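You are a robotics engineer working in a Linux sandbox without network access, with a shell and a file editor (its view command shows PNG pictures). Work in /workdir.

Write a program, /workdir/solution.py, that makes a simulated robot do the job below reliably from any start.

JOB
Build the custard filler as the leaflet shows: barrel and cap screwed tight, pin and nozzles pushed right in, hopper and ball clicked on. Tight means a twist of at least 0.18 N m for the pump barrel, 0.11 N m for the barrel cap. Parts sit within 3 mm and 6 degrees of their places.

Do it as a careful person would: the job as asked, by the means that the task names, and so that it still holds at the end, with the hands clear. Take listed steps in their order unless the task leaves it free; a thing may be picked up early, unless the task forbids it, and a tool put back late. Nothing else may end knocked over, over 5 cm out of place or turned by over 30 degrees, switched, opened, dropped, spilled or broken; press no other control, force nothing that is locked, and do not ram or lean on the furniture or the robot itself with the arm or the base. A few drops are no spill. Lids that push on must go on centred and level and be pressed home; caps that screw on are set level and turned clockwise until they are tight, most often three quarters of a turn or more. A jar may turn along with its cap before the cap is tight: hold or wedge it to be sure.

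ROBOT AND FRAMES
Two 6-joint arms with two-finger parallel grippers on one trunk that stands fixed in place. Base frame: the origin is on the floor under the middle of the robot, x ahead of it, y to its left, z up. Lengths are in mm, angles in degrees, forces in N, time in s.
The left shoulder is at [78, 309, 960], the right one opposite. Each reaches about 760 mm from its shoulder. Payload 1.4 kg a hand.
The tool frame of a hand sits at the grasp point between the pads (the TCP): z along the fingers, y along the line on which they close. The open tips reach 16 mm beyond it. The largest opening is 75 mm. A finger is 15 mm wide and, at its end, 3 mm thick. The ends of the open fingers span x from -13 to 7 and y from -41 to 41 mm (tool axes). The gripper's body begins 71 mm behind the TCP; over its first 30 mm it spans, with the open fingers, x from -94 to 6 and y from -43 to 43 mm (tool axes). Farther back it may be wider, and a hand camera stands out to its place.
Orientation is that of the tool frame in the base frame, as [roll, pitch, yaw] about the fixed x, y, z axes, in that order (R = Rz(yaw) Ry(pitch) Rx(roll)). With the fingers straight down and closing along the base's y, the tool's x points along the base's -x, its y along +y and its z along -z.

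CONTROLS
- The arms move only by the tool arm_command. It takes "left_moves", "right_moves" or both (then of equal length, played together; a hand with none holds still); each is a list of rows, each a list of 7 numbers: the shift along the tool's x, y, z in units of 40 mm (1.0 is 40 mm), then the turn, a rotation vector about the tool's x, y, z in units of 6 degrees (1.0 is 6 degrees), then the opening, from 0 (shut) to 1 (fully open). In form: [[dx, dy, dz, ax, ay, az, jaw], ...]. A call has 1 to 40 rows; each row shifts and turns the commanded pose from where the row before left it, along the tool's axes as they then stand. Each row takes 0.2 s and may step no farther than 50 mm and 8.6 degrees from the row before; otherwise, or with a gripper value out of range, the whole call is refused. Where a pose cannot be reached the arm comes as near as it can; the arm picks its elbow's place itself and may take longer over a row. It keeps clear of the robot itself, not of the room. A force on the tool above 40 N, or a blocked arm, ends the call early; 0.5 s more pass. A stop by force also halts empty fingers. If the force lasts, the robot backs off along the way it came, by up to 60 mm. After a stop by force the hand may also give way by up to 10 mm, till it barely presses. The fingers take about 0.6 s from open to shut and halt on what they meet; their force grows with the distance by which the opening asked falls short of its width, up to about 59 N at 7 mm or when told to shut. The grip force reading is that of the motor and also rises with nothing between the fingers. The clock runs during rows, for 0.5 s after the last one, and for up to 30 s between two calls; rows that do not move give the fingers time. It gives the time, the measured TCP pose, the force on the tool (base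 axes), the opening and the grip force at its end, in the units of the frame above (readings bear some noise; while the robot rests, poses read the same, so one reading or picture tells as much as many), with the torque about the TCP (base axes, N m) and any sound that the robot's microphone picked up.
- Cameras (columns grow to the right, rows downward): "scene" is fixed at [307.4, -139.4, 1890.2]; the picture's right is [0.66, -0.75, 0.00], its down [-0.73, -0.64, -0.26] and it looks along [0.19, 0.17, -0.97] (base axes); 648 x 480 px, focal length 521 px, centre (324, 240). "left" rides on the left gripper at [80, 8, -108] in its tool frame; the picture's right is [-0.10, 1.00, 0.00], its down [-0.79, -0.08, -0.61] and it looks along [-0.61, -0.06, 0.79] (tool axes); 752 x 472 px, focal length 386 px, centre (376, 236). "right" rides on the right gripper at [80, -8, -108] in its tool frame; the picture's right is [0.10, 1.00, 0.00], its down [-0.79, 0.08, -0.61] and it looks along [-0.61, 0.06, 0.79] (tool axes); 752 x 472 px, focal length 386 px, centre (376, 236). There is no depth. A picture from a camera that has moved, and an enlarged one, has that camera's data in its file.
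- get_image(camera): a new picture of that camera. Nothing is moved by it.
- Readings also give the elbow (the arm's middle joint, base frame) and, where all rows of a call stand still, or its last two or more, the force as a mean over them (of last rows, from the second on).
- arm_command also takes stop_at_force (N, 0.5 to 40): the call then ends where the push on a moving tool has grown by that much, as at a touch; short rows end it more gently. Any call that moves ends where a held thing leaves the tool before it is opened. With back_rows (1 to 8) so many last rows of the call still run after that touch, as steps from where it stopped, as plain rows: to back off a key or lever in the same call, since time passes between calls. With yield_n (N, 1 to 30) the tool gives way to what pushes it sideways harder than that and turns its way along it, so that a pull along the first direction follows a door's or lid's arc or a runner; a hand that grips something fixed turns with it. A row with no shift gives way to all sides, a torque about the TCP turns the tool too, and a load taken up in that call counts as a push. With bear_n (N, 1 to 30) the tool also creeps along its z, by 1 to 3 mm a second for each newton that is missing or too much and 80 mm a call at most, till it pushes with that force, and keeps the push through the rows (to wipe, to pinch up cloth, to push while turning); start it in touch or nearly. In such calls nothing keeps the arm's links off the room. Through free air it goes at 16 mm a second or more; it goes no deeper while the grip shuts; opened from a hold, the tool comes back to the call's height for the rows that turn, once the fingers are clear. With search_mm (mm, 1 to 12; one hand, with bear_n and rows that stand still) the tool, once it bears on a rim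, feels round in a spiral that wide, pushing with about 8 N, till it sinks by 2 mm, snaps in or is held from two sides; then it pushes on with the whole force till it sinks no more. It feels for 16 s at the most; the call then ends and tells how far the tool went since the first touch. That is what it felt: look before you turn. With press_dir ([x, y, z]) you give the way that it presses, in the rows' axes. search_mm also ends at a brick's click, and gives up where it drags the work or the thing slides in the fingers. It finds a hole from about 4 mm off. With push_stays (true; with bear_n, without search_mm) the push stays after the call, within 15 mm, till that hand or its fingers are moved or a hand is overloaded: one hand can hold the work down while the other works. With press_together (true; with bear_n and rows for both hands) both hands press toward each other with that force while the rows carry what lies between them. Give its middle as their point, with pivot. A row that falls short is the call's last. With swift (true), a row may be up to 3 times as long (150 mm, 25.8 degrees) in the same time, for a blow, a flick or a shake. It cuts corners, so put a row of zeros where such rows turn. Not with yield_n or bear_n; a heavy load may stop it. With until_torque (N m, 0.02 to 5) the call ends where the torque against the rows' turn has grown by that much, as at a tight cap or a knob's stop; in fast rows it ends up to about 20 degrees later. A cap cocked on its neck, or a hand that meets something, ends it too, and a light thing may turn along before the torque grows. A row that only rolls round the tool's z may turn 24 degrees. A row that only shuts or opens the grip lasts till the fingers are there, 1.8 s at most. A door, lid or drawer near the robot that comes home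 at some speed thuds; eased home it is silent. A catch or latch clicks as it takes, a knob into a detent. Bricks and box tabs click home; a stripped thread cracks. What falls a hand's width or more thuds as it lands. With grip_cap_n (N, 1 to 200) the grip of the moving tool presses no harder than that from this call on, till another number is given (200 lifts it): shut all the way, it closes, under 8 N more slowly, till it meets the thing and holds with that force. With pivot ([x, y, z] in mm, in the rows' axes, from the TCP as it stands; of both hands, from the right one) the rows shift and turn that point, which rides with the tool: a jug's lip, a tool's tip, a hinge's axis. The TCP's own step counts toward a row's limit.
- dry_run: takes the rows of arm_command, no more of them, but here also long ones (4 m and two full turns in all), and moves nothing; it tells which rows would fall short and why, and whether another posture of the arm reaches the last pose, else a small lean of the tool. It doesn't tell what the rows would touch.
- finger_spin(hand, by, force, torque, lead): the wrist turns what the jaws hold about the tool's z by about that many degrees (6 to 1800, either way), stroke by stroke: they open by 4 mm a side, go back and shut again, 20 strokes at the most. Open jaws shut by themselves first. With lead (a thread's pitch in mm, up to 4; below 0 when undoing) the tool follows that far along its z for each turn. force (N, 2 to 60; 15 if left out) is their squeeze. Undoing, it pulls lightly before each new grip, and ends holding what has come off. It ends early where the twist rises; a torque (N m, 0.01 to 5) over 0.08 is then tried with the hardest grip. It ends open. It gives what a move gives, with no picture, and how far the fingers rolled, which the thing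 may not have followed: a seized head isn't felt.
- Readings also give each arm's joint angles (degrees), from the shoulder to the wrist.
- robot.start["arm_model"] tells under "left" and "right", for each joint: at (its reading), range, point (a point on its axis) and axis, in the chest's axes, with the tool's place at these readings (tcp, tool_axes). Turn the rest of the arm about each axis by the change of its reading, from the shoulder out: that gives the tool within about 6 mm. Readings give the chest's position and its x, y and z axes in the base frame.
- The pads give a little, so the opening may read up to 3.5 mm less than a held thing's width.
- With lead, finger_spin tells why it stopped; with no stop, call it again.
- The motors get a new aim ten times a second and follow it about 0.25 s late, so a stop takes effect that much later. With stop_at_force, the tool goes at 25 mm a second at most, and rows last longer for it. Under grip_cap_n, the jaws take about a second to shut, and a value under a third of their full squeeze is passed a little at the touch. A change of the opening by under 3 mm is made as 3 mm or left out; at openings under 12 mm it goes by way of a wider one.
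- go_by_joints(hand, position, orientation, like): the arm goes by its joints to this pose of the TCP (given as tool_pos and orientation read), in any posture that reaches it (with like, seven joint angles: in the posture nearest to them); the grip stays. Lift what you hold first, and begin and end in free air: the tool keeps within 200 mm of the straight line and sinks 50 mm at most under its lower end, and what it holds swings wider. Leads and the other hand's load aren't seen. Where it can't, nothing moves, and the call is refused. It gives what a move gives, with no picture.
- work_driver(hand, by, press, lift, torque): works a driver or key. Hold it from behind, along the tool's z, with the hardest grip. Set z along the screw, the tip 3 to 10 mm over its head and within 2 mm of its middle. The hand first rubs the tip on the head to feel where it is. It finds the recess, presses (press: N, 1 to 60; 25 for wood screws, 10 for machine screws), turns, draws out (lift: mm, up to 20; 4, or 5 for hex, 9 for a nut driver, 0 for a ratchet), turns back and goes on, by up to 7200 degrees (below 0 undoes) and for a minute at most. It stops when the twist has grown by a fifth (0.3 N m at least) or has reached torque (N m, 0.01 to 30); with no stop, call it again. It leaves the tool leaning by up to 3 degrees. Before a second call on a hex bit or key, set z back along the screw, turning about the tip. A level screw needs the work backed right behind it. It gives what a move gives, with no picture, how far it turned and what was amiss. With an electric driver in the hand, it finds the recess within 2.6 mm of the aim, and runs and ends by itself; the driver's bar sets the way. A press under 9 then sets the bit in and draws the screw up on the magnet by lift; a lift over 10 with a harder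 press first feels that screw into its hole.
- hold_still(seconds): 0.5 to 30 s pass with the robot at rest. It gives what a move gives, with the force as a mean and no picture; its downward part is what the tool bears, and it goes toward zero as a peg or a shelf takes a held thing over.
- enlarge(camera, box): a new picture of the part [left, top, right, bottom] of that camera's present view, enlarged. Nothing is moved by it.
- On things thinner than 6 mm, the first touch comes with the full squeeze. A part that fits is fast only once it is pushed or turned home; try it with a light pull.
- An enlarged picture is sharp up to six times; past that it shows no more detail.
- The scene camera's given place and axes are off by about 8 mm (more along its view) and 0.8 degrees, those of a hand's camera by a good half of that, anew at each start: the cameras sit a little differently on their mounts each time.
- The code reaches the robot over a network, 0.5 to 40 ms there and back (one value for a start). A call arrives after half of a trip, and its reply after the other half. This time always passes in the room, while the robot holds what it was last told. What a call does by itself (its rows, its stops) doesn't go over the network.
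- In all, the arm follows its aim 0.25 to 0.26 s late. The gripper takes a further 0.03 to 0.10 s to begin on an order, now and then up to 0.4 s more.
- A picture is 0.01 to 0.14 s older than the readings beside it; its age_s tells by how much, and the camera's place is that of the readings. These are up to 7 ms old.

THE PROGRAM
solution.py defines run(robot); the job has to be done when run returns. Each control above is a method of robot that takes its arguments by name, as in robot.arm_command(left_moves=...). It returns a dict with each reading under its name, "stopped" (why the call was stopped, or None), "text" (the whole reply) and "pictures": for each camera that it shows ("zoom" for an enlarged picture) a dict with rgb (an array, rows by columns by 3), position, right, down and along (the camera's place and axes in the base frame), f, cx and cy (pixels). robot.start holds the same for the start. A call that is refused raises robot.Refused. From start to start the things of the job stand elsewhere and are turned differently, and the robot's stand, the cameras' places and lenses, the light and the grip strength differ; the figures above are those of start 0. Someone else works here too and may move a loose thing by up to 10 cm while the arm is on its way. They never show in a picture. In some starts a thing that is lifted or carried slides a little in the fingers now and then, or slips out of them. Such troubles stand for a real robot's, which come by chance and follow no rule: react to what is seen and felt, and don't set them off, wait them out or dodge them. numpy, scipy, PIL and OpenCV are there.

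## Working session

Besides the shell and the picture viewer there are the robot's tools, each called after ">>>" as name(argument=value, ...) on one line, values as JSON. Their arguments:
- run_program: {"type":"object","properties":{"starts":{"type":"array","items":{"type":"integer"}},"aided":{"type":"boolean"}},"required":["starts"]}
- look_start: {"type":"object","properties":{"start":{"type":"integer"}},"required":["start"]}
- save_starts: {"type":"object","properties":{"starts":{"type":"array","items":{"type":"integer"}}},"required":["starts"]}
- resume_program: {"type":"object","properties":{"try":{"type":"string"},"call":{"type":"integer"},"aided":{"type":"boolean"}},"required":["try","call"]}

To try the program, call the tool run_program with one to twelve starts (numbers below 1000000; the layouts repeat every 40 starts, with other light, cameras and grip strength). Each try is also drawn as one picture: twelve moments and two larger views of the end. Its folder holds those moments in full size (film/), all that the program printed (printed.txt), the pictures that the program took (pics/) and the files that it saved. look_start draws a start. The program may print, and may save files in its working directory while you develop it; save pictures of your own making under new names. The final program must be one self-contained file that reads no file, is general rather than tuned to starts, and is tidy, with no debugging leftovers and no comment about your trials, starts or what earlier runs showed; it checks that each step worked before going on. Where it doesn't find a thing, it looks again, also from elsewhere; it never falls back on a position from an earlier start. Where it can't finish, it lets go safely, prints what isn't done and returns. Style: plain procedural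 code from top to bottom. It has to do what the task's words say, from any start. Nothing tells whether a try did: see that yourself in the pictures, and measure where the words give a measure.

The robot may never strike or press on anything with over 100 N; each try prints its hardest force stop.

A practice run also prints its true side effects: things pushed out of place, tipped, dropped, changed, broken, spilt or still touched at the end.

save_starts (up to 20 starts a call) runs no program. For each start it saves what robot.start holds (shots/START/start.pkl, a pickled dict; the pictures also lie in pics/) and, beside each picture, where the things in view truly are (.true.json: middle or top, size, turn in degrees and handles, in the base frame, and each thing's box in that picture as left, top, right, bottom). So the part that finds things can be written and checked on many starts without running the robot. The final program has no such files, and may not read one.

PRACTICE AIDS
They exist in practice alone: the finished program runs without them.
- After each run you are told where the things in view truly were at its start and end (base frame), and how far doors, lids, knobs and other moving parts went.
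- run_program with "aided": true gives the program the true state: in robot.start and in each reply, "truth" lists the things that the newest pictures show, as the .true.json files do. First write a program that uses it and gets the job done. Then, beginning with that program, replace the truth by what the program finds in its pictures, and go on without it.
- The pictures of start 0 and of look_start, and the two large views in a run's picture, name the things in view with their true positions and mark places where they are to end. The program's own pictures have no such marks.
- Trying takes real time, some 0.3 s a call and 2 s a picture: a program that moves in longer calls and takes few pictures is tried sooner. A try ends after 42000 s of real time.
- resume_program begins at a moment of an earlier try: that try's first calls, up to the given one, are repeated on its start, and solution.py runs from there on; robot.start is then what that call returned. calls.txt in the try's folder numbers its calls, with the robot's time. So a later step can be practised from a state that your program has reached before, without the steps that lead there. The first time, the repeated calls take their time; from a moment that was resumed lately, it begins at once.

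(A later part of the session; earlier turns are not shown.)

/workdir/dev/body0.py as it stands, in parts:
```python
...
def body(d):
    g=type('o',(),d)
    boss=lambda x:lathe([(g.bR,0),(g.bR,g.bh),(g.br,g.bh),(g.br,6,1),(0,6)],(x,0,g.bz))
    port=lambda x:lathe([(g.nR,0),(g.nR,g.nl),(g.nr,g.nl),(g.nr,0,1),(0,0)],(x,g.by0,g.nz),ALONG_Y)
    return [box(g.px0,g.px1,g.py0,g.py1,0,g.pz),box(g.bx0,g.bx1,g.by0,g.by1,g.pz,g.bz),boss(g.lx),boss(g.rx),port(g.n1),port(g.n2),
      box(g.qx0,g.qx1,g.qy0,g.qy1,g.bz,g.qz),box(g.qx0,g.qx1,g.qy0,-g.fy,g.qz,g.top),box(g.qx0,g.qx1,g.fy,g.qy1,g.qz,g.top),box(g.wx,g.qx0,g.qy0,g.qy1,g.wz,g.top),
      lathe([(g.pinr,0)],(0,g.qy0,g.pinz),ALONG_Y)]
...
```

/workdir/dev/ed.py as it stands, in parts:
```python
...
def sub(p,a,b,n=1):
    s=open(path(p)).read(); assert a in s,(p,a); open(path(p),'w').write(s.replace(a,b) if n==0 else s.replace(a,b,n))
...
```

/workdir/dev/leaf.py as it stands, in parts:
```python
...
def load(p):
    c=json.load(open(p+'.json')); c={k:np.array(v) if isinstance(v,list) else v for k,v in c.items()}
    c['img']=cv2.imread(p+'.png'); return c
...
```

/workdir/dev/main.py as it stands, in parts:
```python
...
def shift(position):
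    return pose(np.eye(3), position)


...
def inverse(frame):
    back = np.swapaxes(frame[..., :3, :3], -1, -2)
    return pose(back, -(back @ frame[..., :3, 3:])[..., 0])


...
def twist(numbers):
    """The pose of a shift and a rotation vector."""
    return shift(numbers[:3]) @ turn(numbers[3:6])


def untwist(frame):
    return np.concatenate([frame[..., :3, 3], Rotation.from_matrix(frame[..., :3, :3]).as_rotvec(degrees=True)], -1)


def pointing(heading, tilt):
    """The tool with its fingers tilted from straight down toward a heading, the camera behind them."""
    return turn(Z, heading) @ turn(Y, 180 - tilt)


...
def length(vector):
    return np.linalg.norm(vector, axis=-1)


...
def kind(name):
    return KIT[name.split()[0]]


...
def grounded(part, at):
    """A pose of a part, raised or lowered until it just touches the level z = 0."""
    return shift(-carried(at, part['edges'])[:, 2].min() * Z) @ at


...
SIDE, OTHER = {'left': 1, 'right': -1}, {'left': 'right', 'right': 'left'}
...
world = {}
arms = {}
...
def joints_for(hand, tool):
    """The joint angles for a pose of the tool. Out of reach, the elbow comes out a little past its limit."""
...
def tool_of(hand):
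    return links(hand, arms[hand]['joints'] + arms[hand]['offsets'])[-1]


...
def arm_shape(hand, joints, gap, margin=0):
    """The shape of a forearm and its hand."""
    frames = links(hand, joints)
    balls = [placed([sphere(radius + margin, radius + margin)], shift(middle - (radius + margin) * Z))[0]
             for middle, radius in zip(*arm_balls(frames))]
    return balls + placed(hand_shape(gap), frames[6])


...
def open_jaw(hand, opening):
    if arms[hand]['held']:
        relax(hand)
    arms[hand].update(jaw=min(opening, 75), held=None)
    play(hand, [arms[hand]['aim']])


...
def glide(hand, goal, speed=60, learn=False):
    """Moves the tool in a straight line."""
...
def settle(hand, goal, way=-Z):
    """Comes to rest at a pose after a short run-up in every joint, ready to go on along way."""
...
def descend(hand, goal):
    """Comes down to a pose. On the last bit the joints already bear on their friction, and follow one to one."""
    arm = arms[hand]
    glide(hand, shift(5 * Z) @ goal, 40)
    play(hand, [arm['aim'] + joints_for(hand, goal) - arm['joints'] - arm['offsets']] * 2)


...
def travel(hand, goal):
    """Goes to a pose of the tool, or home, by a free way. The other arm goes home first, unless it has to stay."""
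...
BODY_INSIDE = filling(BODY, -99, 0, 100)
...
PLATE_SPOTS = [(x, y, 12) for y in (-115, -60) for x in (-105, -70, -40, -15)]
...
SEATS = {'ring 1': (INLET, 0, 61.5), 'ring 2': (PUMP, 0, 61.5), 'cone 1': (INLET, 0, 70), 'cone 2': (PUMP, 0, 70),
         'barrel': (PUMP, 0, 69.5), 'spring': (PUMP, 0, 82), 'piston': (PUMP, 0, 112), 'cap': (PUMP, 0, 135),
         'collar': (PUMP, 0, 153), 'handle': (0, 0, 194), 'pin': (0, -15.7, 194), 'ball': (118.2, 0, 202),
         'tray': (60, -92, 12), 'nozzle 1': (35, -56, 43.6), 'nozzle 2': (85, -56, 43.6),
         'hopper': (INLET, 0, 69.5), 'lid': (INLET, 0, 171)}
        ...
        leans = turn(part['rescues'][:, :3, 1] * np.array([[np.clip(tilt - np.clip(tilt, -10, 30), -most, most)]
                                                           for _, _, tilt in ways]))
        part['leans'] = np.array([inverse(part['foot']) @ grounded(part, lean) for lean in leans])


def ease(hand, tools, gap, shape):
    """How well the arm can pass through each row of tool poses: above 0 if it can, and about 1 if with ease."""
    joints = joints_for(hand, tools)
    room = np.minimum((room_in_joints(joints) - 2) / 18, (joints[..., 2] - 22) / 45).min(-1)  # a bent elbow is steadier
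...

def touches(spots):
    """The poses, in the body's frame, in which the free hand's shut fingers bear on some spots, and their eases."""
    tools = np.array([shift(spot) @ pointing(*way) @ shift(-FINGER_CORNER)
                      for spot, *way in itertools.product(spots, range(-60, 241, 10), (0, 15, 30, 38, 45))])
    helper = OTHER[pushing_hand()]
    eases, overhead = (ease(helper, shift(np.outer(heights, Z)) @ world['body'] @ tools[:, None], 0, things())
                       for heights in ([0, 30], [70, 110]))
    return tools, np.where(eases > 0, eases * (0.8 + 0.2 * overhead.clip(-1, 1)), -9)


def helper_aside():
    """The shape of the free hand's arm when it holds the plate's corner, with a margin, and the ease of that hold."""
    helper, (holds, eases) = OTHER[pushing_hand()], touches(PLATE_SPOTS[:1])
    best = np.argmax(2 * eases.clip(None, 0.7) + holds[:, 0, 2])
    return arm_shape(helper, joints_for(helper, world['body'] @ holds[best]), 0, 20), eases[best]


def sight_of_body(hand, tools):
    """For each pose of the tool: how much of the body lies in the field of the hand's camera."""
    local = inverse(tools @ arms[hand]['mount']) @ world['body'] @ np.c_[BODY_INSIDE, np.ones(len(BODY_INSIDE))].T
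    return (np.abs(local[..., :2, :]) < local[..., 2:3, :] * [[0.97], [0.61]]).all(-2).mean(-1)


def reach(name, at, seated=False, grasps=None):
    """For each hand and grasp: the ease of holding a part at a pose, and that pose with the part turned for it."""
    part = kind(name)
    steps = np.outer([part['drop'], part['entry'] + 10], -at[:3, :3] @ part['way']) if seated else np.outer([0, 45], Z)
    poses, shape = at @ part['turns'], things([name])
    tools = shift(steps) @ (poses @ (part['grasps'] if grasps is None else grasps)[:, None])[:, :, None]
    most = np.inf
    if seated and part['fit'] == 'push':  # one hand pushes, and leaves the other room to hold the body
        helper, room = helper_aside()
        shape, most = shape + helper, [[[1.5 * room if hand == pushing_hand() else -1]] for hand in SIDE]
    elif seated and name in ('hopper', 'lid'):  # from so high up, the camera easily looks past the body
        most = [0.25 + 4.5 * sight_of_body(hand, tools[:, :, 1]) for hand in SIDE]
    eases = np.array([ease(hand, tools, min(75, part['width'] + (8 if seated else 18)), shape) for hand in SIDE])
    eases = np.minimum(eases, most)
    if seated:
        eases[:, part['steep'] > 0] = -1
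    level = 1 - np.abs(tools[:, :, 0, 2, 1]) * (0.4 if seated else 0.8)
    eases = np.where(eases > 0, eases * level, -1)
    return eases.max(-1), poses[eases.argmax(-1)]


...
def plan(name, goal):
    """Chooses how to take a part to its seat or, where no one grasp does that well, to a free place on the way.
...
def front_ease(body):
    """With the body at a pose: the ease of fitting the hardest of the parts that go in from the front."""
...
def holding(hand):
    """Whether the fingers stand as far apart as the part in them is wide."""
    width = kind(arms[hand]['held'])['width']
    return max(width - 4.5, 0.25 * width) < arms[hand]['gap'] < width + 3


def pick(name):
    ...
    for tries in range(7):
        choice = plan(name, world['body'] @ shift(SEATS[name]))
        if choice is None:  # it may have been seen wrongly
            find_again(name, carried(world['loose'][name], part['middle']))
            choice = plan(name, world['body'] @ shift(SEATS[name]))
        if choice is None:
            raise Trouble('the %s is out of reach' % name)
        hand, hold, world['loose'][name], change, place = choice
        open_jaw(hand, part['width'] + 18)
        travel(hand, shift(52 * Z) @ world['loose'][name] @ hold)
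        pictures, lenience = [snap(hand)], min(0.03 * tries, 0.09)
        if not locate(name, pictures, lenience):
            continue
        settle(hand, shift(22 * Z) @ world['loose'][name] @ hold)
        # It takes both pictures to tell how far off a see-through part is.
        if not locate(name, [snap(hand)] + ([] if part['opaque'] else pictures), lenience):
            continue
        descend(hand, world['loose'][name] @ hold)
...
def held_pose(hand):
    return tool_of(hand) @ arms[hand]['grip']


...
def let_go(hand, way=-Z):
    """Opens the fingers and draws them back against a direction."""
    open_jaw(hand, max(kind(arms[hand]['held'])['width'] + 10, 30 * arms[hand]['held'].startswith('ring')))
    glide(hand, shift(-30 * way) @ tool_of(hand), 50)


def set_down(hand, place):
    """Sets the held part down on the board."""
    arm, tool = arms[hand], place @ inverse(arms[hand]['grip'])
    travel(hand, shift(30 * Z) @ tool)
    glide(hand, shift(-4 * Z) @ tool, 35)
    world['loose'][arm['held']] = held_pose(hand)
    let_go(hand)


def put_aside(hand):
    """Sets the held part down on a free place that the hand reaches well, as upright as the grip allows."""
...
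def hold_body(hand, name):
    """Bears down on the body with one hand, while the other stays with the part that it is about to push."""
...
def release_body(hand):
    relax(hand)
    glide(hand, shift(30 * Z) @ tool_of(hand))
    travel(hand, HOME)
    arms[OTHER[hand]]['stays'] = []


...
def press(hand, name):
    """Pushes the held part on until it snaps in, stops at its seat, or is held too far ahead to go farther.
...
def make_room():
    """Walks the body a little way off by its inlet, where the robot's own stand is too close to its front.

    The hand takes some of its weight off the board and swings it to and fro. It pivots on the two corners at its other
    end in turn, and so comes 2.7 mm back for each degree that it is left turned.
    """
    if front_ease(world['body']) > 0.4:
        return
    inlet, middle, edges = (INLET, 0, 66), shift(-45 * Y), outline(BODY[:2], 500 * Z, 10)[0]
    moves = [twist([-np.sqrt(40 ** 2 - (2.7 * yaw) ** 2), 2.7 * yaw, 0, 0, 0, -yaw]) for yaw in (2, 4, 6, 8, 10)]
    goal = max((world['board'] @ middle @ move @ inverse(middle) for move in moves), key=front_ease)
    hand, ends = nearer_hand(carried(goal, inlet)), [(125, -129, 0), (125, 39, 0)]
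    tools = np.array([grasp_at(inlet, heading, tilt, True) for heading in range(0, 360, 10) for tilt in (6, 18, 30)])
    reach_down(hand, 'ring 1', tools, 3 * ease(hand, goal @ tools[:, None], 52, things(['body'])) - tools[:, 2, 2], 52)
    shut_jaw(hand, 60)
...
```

```bash
cd /workdir/dev; cp -r src src_v22; grep -n "def hold_body" -A22 src/g_handling.py; grep -n "def push_home" -A20 src/g_handling.py; grep -n "def pick" -A50 src/g_handling.py | grep -n "Z\|#dev"; grep -n "def descend" -A8 src/d_arm.py; grep -n "helper_aside\|pushing_hand\|PLATE_SPOTS\|descend(" src/*.py | cut -c1-170
```

```text
334:def hold_body(hand, name):
335-    """Bears down on the body with one hand, while the other stays with the part that it is about to push."""
336-    other = arms[OTHER[hand]]
337-    other['stays'] = arm_shape(OTHER[hand], other['joints'] + other['offsets'], other['gap'])
338-    # Only a hold on the plate's front keeps the pin's high push from tipping the body.
339-    tools, eases = touches(PLATE_SPOTS[:4] + [(60, -115, 12)] if name == 'pin' else PLATE_SPOTS)
340-    if eases.max() <= 0:
341-        raise Trouble('there is no room for the %s hand on the body' % hand)
342-    worths = eases - np.abs(tools[:, 0, 3] - SEATS[name][0]) / 400 - length(tools[:, :2, 2]) / 5
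343-    tool = world['body'] @ tools[worths.argmax()]
344-    open_jaw(hand, 0)
345-    travel(hand, shift(30 * Z) @ tool)
346-    glide(hand, shift(-6 * Z) @ tool, 35)
347-    moves = levers(hand, tool[:3, 3])[0]
348-    give = length(np.degrees(moves[:, 2]) / 1000 / STIFFNESS @ moves)  # mm for each newton
349-    forces = np.outer(np.linspace(2, min(30, STRAIN / give), 10), -Z)
350-    push(hand, tool_of(hand), carried(tool_of(hand), FINGER_CORNER), forces)
351-    log('holding', give, untwist(inverse(tool) @ tool_of(hand)).round(1), arms[hand]['force'])  #dev
352-
353-
354-def release_body(hand):
355-    relax(hand)
356-    glide(hand, shift(30 * Z) @ tool_of(hand))
560:def push_home(hand, name):
561-    """Pushes the held pin or nozzle right in, while the other hand holds the body.
562-
563-    Fingers that may have met the body before that take it anew, farther back.
564-    """
565-    for tries in range(3):
566-        if tries:
567-            world['loose'][name] = held_pose(hand)
568-            let_go(hand, way_of(name))
569-            take_in_hole(hand, name)
570-        left = short_of(hand, name)
571-        if left > 0.45 * kind(name)['entry'] or lead_of(hand) < -6.5:
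572-            hold_body(OTHER[hand], name)
573-            left = press(hand, name)
574-            release_body(OTHER[hand])
575-            if left < 1.2 or lead_of(hand) < -10:
576-                return
577-
578-
579-def put_in(name):
580-    """Puts a part into its seat and lets go of it."""
15:64-        travel(hand, shift(52 * Z) @ world['loose'][name] @ hold)
19:68-        settle(hand, shift(22 * Z) @ world['loose'][name] @ hold)
26:75-            glide(hand, shift(25 * Z) @ low)
29:78-                log('pinch', name, miss.round(1))  #dev
38:87-        glide(hand, shift(35 * Z) @ tool_of(hand))
256:def descend(hand, goal):
257-    """Comes down to a pose. On the last bit the joints already bear on their friction, and follow one to one."""
258-    arm = arms[hand]
259-    glide(hand, shift(5 * Z) @ goal, 40)
260-    play(hand, [arm['aim'] + joints_for(hand, goal) - arm['joints'] - arm['offsets']] * 2)
261-
262-
263-def levers(hand, point):
264-    """How far a point of the hand moves for a degree of each joint, and about which axes it turns."""
src/d_arm.py:256:def descend(hand, goal):
src/f_planning.py:4:PLATE_SPOTS = [(x, y, 12) for y in (-115, -60) for x in (-105, -70, -40, -15)]
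src/f_planning.py:99:def pushing_hand():
src/f_planning.py:108:    helper = OTHER[pushing_hand()]
src/f_planning.py:114:def helper_aside():
src/f_planning.py:116:    helper, (holds, eases) = OTHER[pushing_hand()], touches(PLATE_SPOTS[:1])
src/f_planning.py:135:        helper, room = helper_aside()
src/f_planning.py:136:        shape, most = shape + helper, [[[1.5 * room if hand == pushing_hand() else -1]] for hand in SIDE]
src/g_handling.py:72:        descend(hand, world['loose'][name] @ hold)
src/g_handling.py:85:                descend(hand, low)
src/g_handling.py:339:    tools, eases = touches(PLATE_SPOTS[:4] + [(60, -115, 12)] if name == 'pin' else PLATE_SPOTS)
src/g_handling.py:441:    descend(hand, world['body'] @ tool)
src/g_handling.py:477:    roomy = ease(hand, world['body'] @ tools[:, None], part['width'], helper_aside()[0]) > 0
src/g_handling.py:544:        hand = pushing_hand()
```

```bash
cd /workdir/dev; python3 - <<'E'
from ed import sub
import re
# camera field
s=open('src/f_planning.py').read()
a=s.index('def sight_of_body'); b=s.index('def reach(')
s=s[:a]+'''def in_field(hand, tools, points):
    """For each pose of the tool: how far points of the body lie inside the field of the hand's camera (1 at most)."""
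    local = inverse(tools @ arms[hand]['mount']) @ world['body'] @ np.c_[points, np.ones(len(points))].T
    return 1 - (np.abs(local[..., :2, :]) / (local[..., 2:3, :].clip(1) * [[0.97], [0.61]])).max(-2)


def open_side(name, at):
    """The side from which the fingers come to a loose part: from above, or through the hopper's mouth."""
    return at[:3, 2] if name == 'hopper' else Z


'''+s[b:]
open('src/f_planning.py','w').write(s)
sub('f_planning.py',"""    steps = np.outer([part['drop'], part['entry'] + 10], -at[:3, :3] @ part['way']) if seated else np.outer([0, 45], Z)
""","""    steps = (np.outer([part['drop'], part['entry'] + 10], -at[:3, :3] @ part['way']) if seated
             else np.outer([0, 45], open_side(name, at)))
""")
sub('f_planning.py',"""        most = [0.25 + 4.5 * sight_of_body(hand, tools[:, :, 1]) for hand in SIDE]
""","""        most = [0.25 + 4.5 * (in_field(hand, tools[:, :, 1], BODY_INSIDE) > 0).mean(-1) for hand in SIDE]
    elif seated and name == 'handle':  # its fork lies far to one side of the fingers
        most = [12 * in_field(hand, tools[:, :, 1], [SEATS[name]])[..., 0] for hand in SIDE]
""")
# roles
s=open('src/f_planning.py').read()
a=s.index('def pushing_hand'); b=s.index('def touches(')
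s=s[:a]+'''def pump_side():
    return max(SIDE, key=lambda hand: SIDE[hand] * world['body'][1, 0])


def pushing_hand():
    """The hand that pushes the pin and the nozzles in: the one on the pump's side, unless that is too far off."""
    hand = pump_side()
    return hand if length(world['board'][:2, 3] - [60, 300 * SIDE[hand]]) < 720 else OTHER[hand]


def plate_spots(name):
    """Where the free hand may hold the body down while a part is pushed in.

    Only a hold on the plate's front keeps the pin's high push from tipping the body. From the pump's side there is no
    room for a hold beside the nozzles, whose low push the body's weight then has to bear.
    """
    if pushing_hand() != pump_side():
        return [(100, -113, 12)] * (name == 'pin')
    return PLATE_SPOTS[:4] + [(60, -115, 12)] if name == 'pin' else PLATE_SPOTS


'''+s[b:]
a=s.index('def helper_aside'); b=s.index('def in_field(')
s=s[:a]+'''def helper_aside(name):
    """The shape of the free hand's arm when it holds the plate's corner, with a margin, and the ease of that hold."""
    if not plate_spots(name):
        return [], 1
    helper, (holds, eases) = OTHER[pushing_hand()], touches(plate_spots(name)[:1])
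    best = np.argmax(2 * eases.clip(None, 0.7) + holds[:, 0, 2])
    return arm_shape(helper, joints_for(helper, world['body'] @ holds[best]), 0, 20), eases[best]


'''+s[b:]
open('src/f_planning.py','w').write(s)
sub('f_planning.py',"helper, room = helper_aside()","helper, room = helper_aside(name)")
sub('f_planning.py',"(0, 15, 30, 38, 45))","(0, 15, 30, 38, 45, 50))")
sub('g_handling.py',"helper_aside()[0]","helper_aside(name)[0]")
sub('g_handling.py',"""    # Only a hold on the plate's front keeps the pin's high push from tipping the body.
    tools, eases = touches(PLATE_SPOTS[:4] + [(60, -115, 12)] if name == 'pin' else PLATE_SPOTS)
""","""    tools, eases = touches(plate_spots(name))
""")
sub('g_handling.py',"""            hold_body(OTHER[hand], name)
            left = press(hand, name)
            release_body(OTHER[hand])
""","""            if plate_spots(name):
                hold_body(OTHER[hand], name)
            left = press(hand, name)
            if plate_spots(name):
                release_body(OTHER[hand])
""")
sub('h_job.py',"    if front_ease(world['body']) > 0.4:","    if pushing_hand() != pump_side() or front_ease(world['body']) > 0.4:")
# the hopper's mouth
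sub('d_arm.py',"def descend(hand, goal):","def descend(hand, goal, up=Z):")
sub('d_arm.py',"glide(hand, shift(5 * Z) @ goal, 40)","glide(hand, shift(5 * up) @ goal, 40)")
sub('g_handling.py',"""        travel(hand, shift(52 * Z) @ world['loose'][name] @ hold)
""","""        up = open_side(name, world['loose'][name])
        travel(hand, shift(52 * up) @ world['loose'][name] @ hold)
""")
sub('g_handling.py',"settle(hand, shift(22 * Z) @ world['loose'][name] @ hold)","settle(hand, shift(22 * up) @ world['loose'][name] @ hold, -up)")
sub('g_handling.py',"descend(hand, world['loose'][name] @ hold)","descend(hand, world['loose'][name] @ hold, up)")
sub('g_handling.py',"""        open_jaw(hand, part['width'] + 18)
        glide(hand, shift(35 * Z) @ tool_of(hand))""","""        open_jaw(hand, part['width'] + 18)
        glide(hand, shift(35 * up) @ tool_of(hand))""")
sub('g_handling.py',"""    world['loose'][arm['held']] = held_pose(hand)
    let_go(hand)


def put_aside""","""    world['loose'][arm['held']] = held_pose(hand)
    let_go(hand, -open_side(arm['held'], place))


def put_aside""")
# the handle's bar
sub('g_handling.py',"""    width = kind(arms[hand]['held'])['width']
    return max(width - 4.5, 0.25 * width) < arms[hand]['gap'] < width + 3
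""","""    width = kind(arms[hand]['held'])['width']
    return max(width - 4.5, 0.25 * width) < arms[hand]['gap'] < width + 3 + 7 * (arms[hand]['held'] == 'handle')
""")
sub('g_handling.py',"""    open_jaw(hand, max(kind(arms[hand]['held'])['width'] + 10, 30 * arms[hand]['held'].startswith('ring')))
""","""    name, gap = arms[hand]['held'], arms[hand]['gap']
    open_jaw(hand, max(kind(name)['width'] + 10, gap + 10, 30 * name.startswith('ring')))
""")
sub('f_planning.py',"""                                                           for _, _, tilt in ways]))
        part['leans'] = np.array([inverse(part['foot']) @ grounded(part, lean) for lean in leans])
""","""                                                           for _, _, tilt in ways]))
        part['leans'] = np.array([inverse(part['foot']) @ grounded(part, lean) for lean in leans])
    if key == 'handle':  # if its peg is out of reach, it is fetched by its bar
        bars = [shift(x * X) @ pointing(*way) @ shift([-1, 0, -11])
                for x, *way in itertools.product((20, 45), (0, 180), range(0, 51, 10))]
        part.update(rescues=np.vstack([part['rescues'], bars]), leans=np.vstack([part['leans'], [np.eye(4)] * len(bars)]))
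""")
E
python3 build.py; cat > t73.py <<'E'
import pickle,dv,st,numpy as np,main as m,time,wrap
from main import *
m.pretty=wrap.pretty
st.load('93.70',974); world['body']=world['board']
print(pushing_hand(),pump_side(),touches(plate_spots('pin'))[1].max())
r=reach('handle',world['loose']['handle'],grasps=kind('handle')['rescues'])[0]; print(r[0,-24:].reshape(4,6).round(2), r[0,:-24].max())
t=time.time(); c=plan('handle',world['body']@shift(SEATS['handle'])); print(time.time()-t, c[0],untwist(c[1]).round(),untwist(inverse(world['board'])@c[4]).round())
names=list(SEATS)
for name in names[names.index('handle'):]:
    if name!='handle':
        t=time.time(); c=plan(name,world['body']@shift(SEATS[name])); print(name,round(time.time()-t),c and (c[0],c[4] is None))
    world['fitted'][name]=shift(SEATS[name]); world['loose'].pop(name)
st.load('93.99',1353)
world['loose']['hopper']=world['board']@twist([-326.8,58,19.3,50.5,-61.4,-87.8])
t=time.time(); c=plan('hopper',world['body']@shift(SEATS['hopper'])); print(time.time()-t, c[0],untwist(c[1]).round(),(c[2]@c[1])[:3,:3].round(2),untwist(inverse(world['board'])@c[4]).round())
E
python3 t73.py
```

```text
left right 0.26417536301940675
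[[-1. -1. -1. -1. -1. -1.]
 [-1. -1. -1. -1. -1. -1.]
 [-1. -1. -1. -1. -1. -1.]
 [-1. -1. -1. -1. -1. -1.]] -1.0Traceback (most recent call last):
  File "/workdir/dev/t73.py", line 7, in <module>
    t=time.time(); c=plan('handle',world['body']@shift(SEATS['handle'])); print(time.time()-t, c[0],untwist(c[1]).round(),untwist(inverse(world['board'])@c[4]).round())
                                                                                               ~^^^
TypeError: 'NoneType' object is not subscriptable
```

```bash
cd /workdir/dev; ls; cat t73.py
```

```text
__pycache__
all3.pkl
ba.py
ba2.py
ba3.py
base.py
body0.pkl
body0.py
body1.pkl
build.py
cal24.pkl
calls.py
cams2.pkl
chk.py
col.py
data.py
drift.py
dv.py
e.py
e1.py
e2.py
ed.py
ex1.py
fallen.py
final.py
fine.py
fing.py
geo.py
go.py
kerr.py
kin0.py
layout.pkl
leaf.py
lg.sh
m1.py
main.py
mont.py
montf.py
pm.py
ref.py
rows.py
show.py
sm.sh
springs.pkl
src
src_v10
src_v11
src_v12
src_v13
src_v14
src_v15
src_v16
src_v17
src_v18
src_v19
src_v20
src_v21
src_v22
src_v6
src_v7
src_v8
src_v9
st.py
stiff.py
t1.py
t10.py
t11.py
t12.py
t13.py
t14.py
t15.py
t16.py
t17.py
t18.py
t19.py
t2.py
t20.py
t21.py
t22.py
t23.py
t24.py
t25.py
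t26.py
t27.py
t28.py
t29.py
t3.py
t30.py
t31.py
t32.py
t33.py
t34.py
t35.py
t36.py
t37.py
t38.py
t39.py
t4.py
t40.py
t41.py
t42.py
t43.py
t44.py
t45.py
t46.py
t47.py
t48.py
t49.py
t5.py
t50.py
t51.py
t52.py
t53.py
t54.py
t55.py
t56.py
t57.py
t58.py
t59.py
t6.py
t60.py
t61.py
t62.py
t63.py
t64.py
t65.py
t66.py
t67.py
t7.py
t70.py
t71.py
t72.py
t73.py
t8.py
t9.py
t_route.py
tp.py
tq.py
tr.py
ts.py
w30.py
wrap.py
wt.py
zooms.sh
import pickle,dv,st,numpy as np,main as m,time,wrap
from main import *
m.pretty=wrap.pretty
st.load('93.70',974); world['body']=world['board']
print(pushing_hand(),pump_side(),touches(plate_spots('pin'))[1].max())
r=reach('handle',world['loose']['handle'],grasps=kind('handle')['rescues'])[0]; print(r[0,-24:].reshape(4,6).round(2), r[0,:-24].max())
t=time.time(); c=plan('handle',world['body']@shift(SEATS['handle'])); print(time.time()-t, c[0],untwist(c[1]).round(),untwist(inverse(world['board'])@c[4]).round())
names=list(SEATS)
for name in names[names.index('handle'):]:
    if name!='handle':
        t=time.time(); c=plan(name,world['body']@shift(SEATS[name])); print(name,round(time.time()-t),c and (c[0],c[4] is None))
    world['fitted'][name]=shift(SEATS[name]); world['loose'].pop(name)
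st.load('93.99',1353)
world['loose']['hopper']=world['board']@twist([-326.8,58,19.3,50.5,-61.4,-87.8])
t=time.time(); c=plan('hopper',world['body']@shift(SEATS['hopper'])); print(time.time()-t, c[0],untwist(c[1]).round(),(c[2]@c[1])[:3,:3].round(2),untwist(inverse(world['board'])@c[4]).round())
```

```bash
cd /workdir/dev; wc -l src/*; cat src/h_job.py
```

```text
   228 src/a_geometry.py
    89 src/b_kit.py
   153 src/c_vision.py
   390 src/d_arm.py
   318 src/e_looking.py
   275 src/f_planning.py
   655 src/g_handling.py
   161 src/h_job.py
  2269 total
# ---------------------------------------------------------------- the job

def make_room():
    """Walks the body a little way off by its inlet, where the robot's own stand is too close to its front.

    The hand takes some of its weight off the board and swings it to and fro. It pivots on the two corners at its other
    end in turn, and so comes 2.7 mm back for each degree that it is left turned.
    """
    if pushing_hand() != pump_side() or front_ease(world['body']) > 0.4:
        return
    inlet, middle, edges = (INLET, 0, 66), shift(-45 * Y), outline(BODY[:2], 500 * Z, 10)[0]
    moves = [twist([-np.sqrt(40 ** 2 - (2.7 * yaw) ** 2), 2.7 * yaw, 0, 0, 0, -yaw]) for yaw in (2, 4, 6, 8, 10)]
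    goal = max((world['board'] @ middle @ move @ inverse(middle) for move in moves), key=front_ease)
    hand, ends = nearer_hand(carried(goal, inlet)), [(125, -129, 0), (125, 39, 0)]
    tools = np.array([grasp_at(inlet, heading, tilt, True) for heading in range(0, 360, 10) for tilt in (6, 18, 30)])
    reach_down(hand, 'ring 1', tools, 3 * ease(hand, goal @ tools[:, None], 52, things(['body'])) - tools[:, 2, 2], 52)
    shut_jaw(hand, 60)
    height, force, corner = tool_of(hand)[2, 3], 7, 0
    try:
        for _ in range(70):
            before, here = tool_of(hand), carried(world['body'], inlet)
            way = (world['body'] @ turn(Z, (110, 195)[corner]))[:3, 0]
            forces = np.outer(force - np.array([2, 1, 0, 0, 0]), way) + 17 * Z
            push(hand, shift((height - before[2, 3]) * Z) @ before, here, forces)
            world['body'] = shift((tool_of(hand) - before)[:3, 3] * [1, 1, 0]) @ world['body']
            look(hand, 'ring 1', 4)
            at = shift(-0.35 * force * way) @ world['body']  # the cameras take the arm's flex for a move of the body
            behind = carried(inverse(goal) @ at, ends)[:, 0] - 125
            log('room', round(force, 1), corner, behind.round(1), untwist(inverse(world['board'] @ middle) @ at @ middle).round(1), arms[hand]['force'], round(tool_of(hand)[2, 3] - height, 1), round(raised(hand, force, 99), 1)); truth('none')  #dev
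            if (behind.max() < 2 or length(carried(at - world['board'], -45 * Y)[:2]) > 42
                    or distance(things(['body']), carried(at, edges)).min() < 15):
                break
            force = raised(hand, force, np.clip((4 - (carried(world['body'], inlet) - here) @ way) / 2.5, -1, 1.4))
            if behind[corner] < max(behind[1 - corner] - 7, 2):
                force, corner = 7, 1 - corner
            if not arms[hand]['aim_known']:
                set_aim(hand, resting(hand))
    finally:
        relax(hand)
        open_jaw(hand, 52)
    glide(hand, shift(40 * Z) @ tool_of(hand))
    look(hand, 'ring 1', 4)
    log('room end', pretty(inverse(world['board'] @ middle) @ world['body'] @ middle), pretty(inverse(world['board'] @ middle) @ goal @ middle), front_ease(world['body']), front_ease(goal)); truth('none'); save('room')  #dev
    if front_ease(world['body']) < 0.15:
        raise Trouble('the body still stands too close')


def ease_off():
    """Takes all strain off, and frees the hands that hold no part. Tells whether a hand has lost its part."""
    lost = False
    for hand in sorted(SIDE, key=lambda hand: not arms[hand]['held']):
        arm, name = arms[hand], arms[hand]['held']
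        if arm['home']:
            continue
        relax(hand)
        set_aim(hand, resting(hand))
        if name in world['fitted']:
            let_go(hand, way_of(name))
        elif name and not holding(hand):
            lost, world['loose'][name] = True, held_pose(hand)
            let_go(hand)
        elif not name or not entered(hand, name):
            glide(hand, shift(30 * Z) @ tool_of(hand))
    for hand in SIDE:
        if arms[OTHER[hand]]['stays']:
            travel(hand, HOME)
            arms[OTHER[hand]]['stays'] = []
    return lost


def find_body_again():
    """Seeks the body with the scene camera, in case it has been moved."""
    for hand in SIDE:
        travel(hand, HOME)
    at, quality = find_body()
    moved = at @ inverse(world['body_in_scene']) @ world['board']
    if quality > 0.42:
        world['body'] = pose(moved[:3, :3], [*moved[:2, 3], world['board'][2, 3]])
    world['body_lost'] = False


def recover(name, tries):
    """Gets ready for another try at a part. After two tries with one grasp, the part is set down to be taken anew."""
    lost = ease_off()
    hand = next((hand for hand in SIDE if arms[hand]['held']), None)
    stuck = hand and kind(name)['fit'] == 'push' and entered(hand, name)
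    if stuck and tries % 2 == 0:
        world['loose'][name] = held_pose(hand)
        let_go(hand, way_of(name))
    elif hand and not stuck:
        pressed = name == 'lid' and name not in world['clicked'] and entered(hand, name)
        if entered(hand, name):
            glide(hand, shift((kind(name)['entry'] + 15 - short_of(hand, name)) * Z) @ tool_of(hand), 40)
        if pressed or tries % 2 == 0:
            put_aside(hand)
        if pressed:  # a hopper that has gone down without its click has to be lifted before it can click
            world['loose']['hopper'] = world['body'] @ world['fitted'].pop('hopper')
            world['done'].remove('hopper')
    if world['body_lost'] and not stuck:
        find_body_again()
    if lost:
        if length(world['loose'][name][:2, 3] - carried(world['body'], SEATS[name])[:2]) < 25:
            world['fitted'][name] = inverse(world['body']) @ world['loose'].pop(name)
        else:
            find_again(name, carried(world['loose'][name], kind(name)['middle']))


def build():
    """Fits the parts in the leaflet's order, with a few more tries for each where something goes wrong."""
    tries, name, troubled = dict.fromkeys(SEATS, 0), None, False
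    while len(world['done']) < len(SEATS):
        try:
            if troubled:
                recover(name, tries[name])
            name, troubled = next(name for name in SEATS if name not in world['done']), False
            if not world['fitted'] and name in world['loose'] and tries[name] < 2:
                make_room()
            if name not in world['fitted']:
                put_in(name)
            else:
                check_seat(nearer_hand(carried(world['body'], SEATS[name])), name, False)
            if kind(name)['tight']:
                save('set ' + name)  #dev
                screw(name)
            world['done'].append(name)
            truth(name); save(name)  #dev
        except (Trouble, ValueError, controls.Refused) as trouble:
            log('TROUBLE', trouble, __import__('traceback').format_exc() if isinstance(trouble, ValueError) else ''); save('trouble')  #dev
            tries[name], troubled = tries[name] + 1, True
            if tries[name] == 6:
                raise Trouble(trouble)


def stand_back():
    """Sets down what the hands hold and takes them home."""
    ease_off()
    for hand, arm in arms.items():
        if arm['held'] and entered(hand, arm['held']):
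            let_go(hand, way_of(arm['held']))
        elif arm['held']:
            put_aside(hand)
    for hand, arm in arms.items():
        if not arm['home']:
            travel(hand, HOME)


def run(robot):
    global controls
    controls = robot
    world.clear()
    world['done'] = []
    try:
        try:
            get_ready()
            build()
        finally:
            stand_back()
    except (Trouble, ValueError, robot.Refused) as trouble:
        print('Stopped: %s.' % trouble)
    missing = [name for name in SEATS if name not in world['done']]
    print('Not done: %s.' % ', '.join(missing) if missing else 'The custard filler is built.')
```

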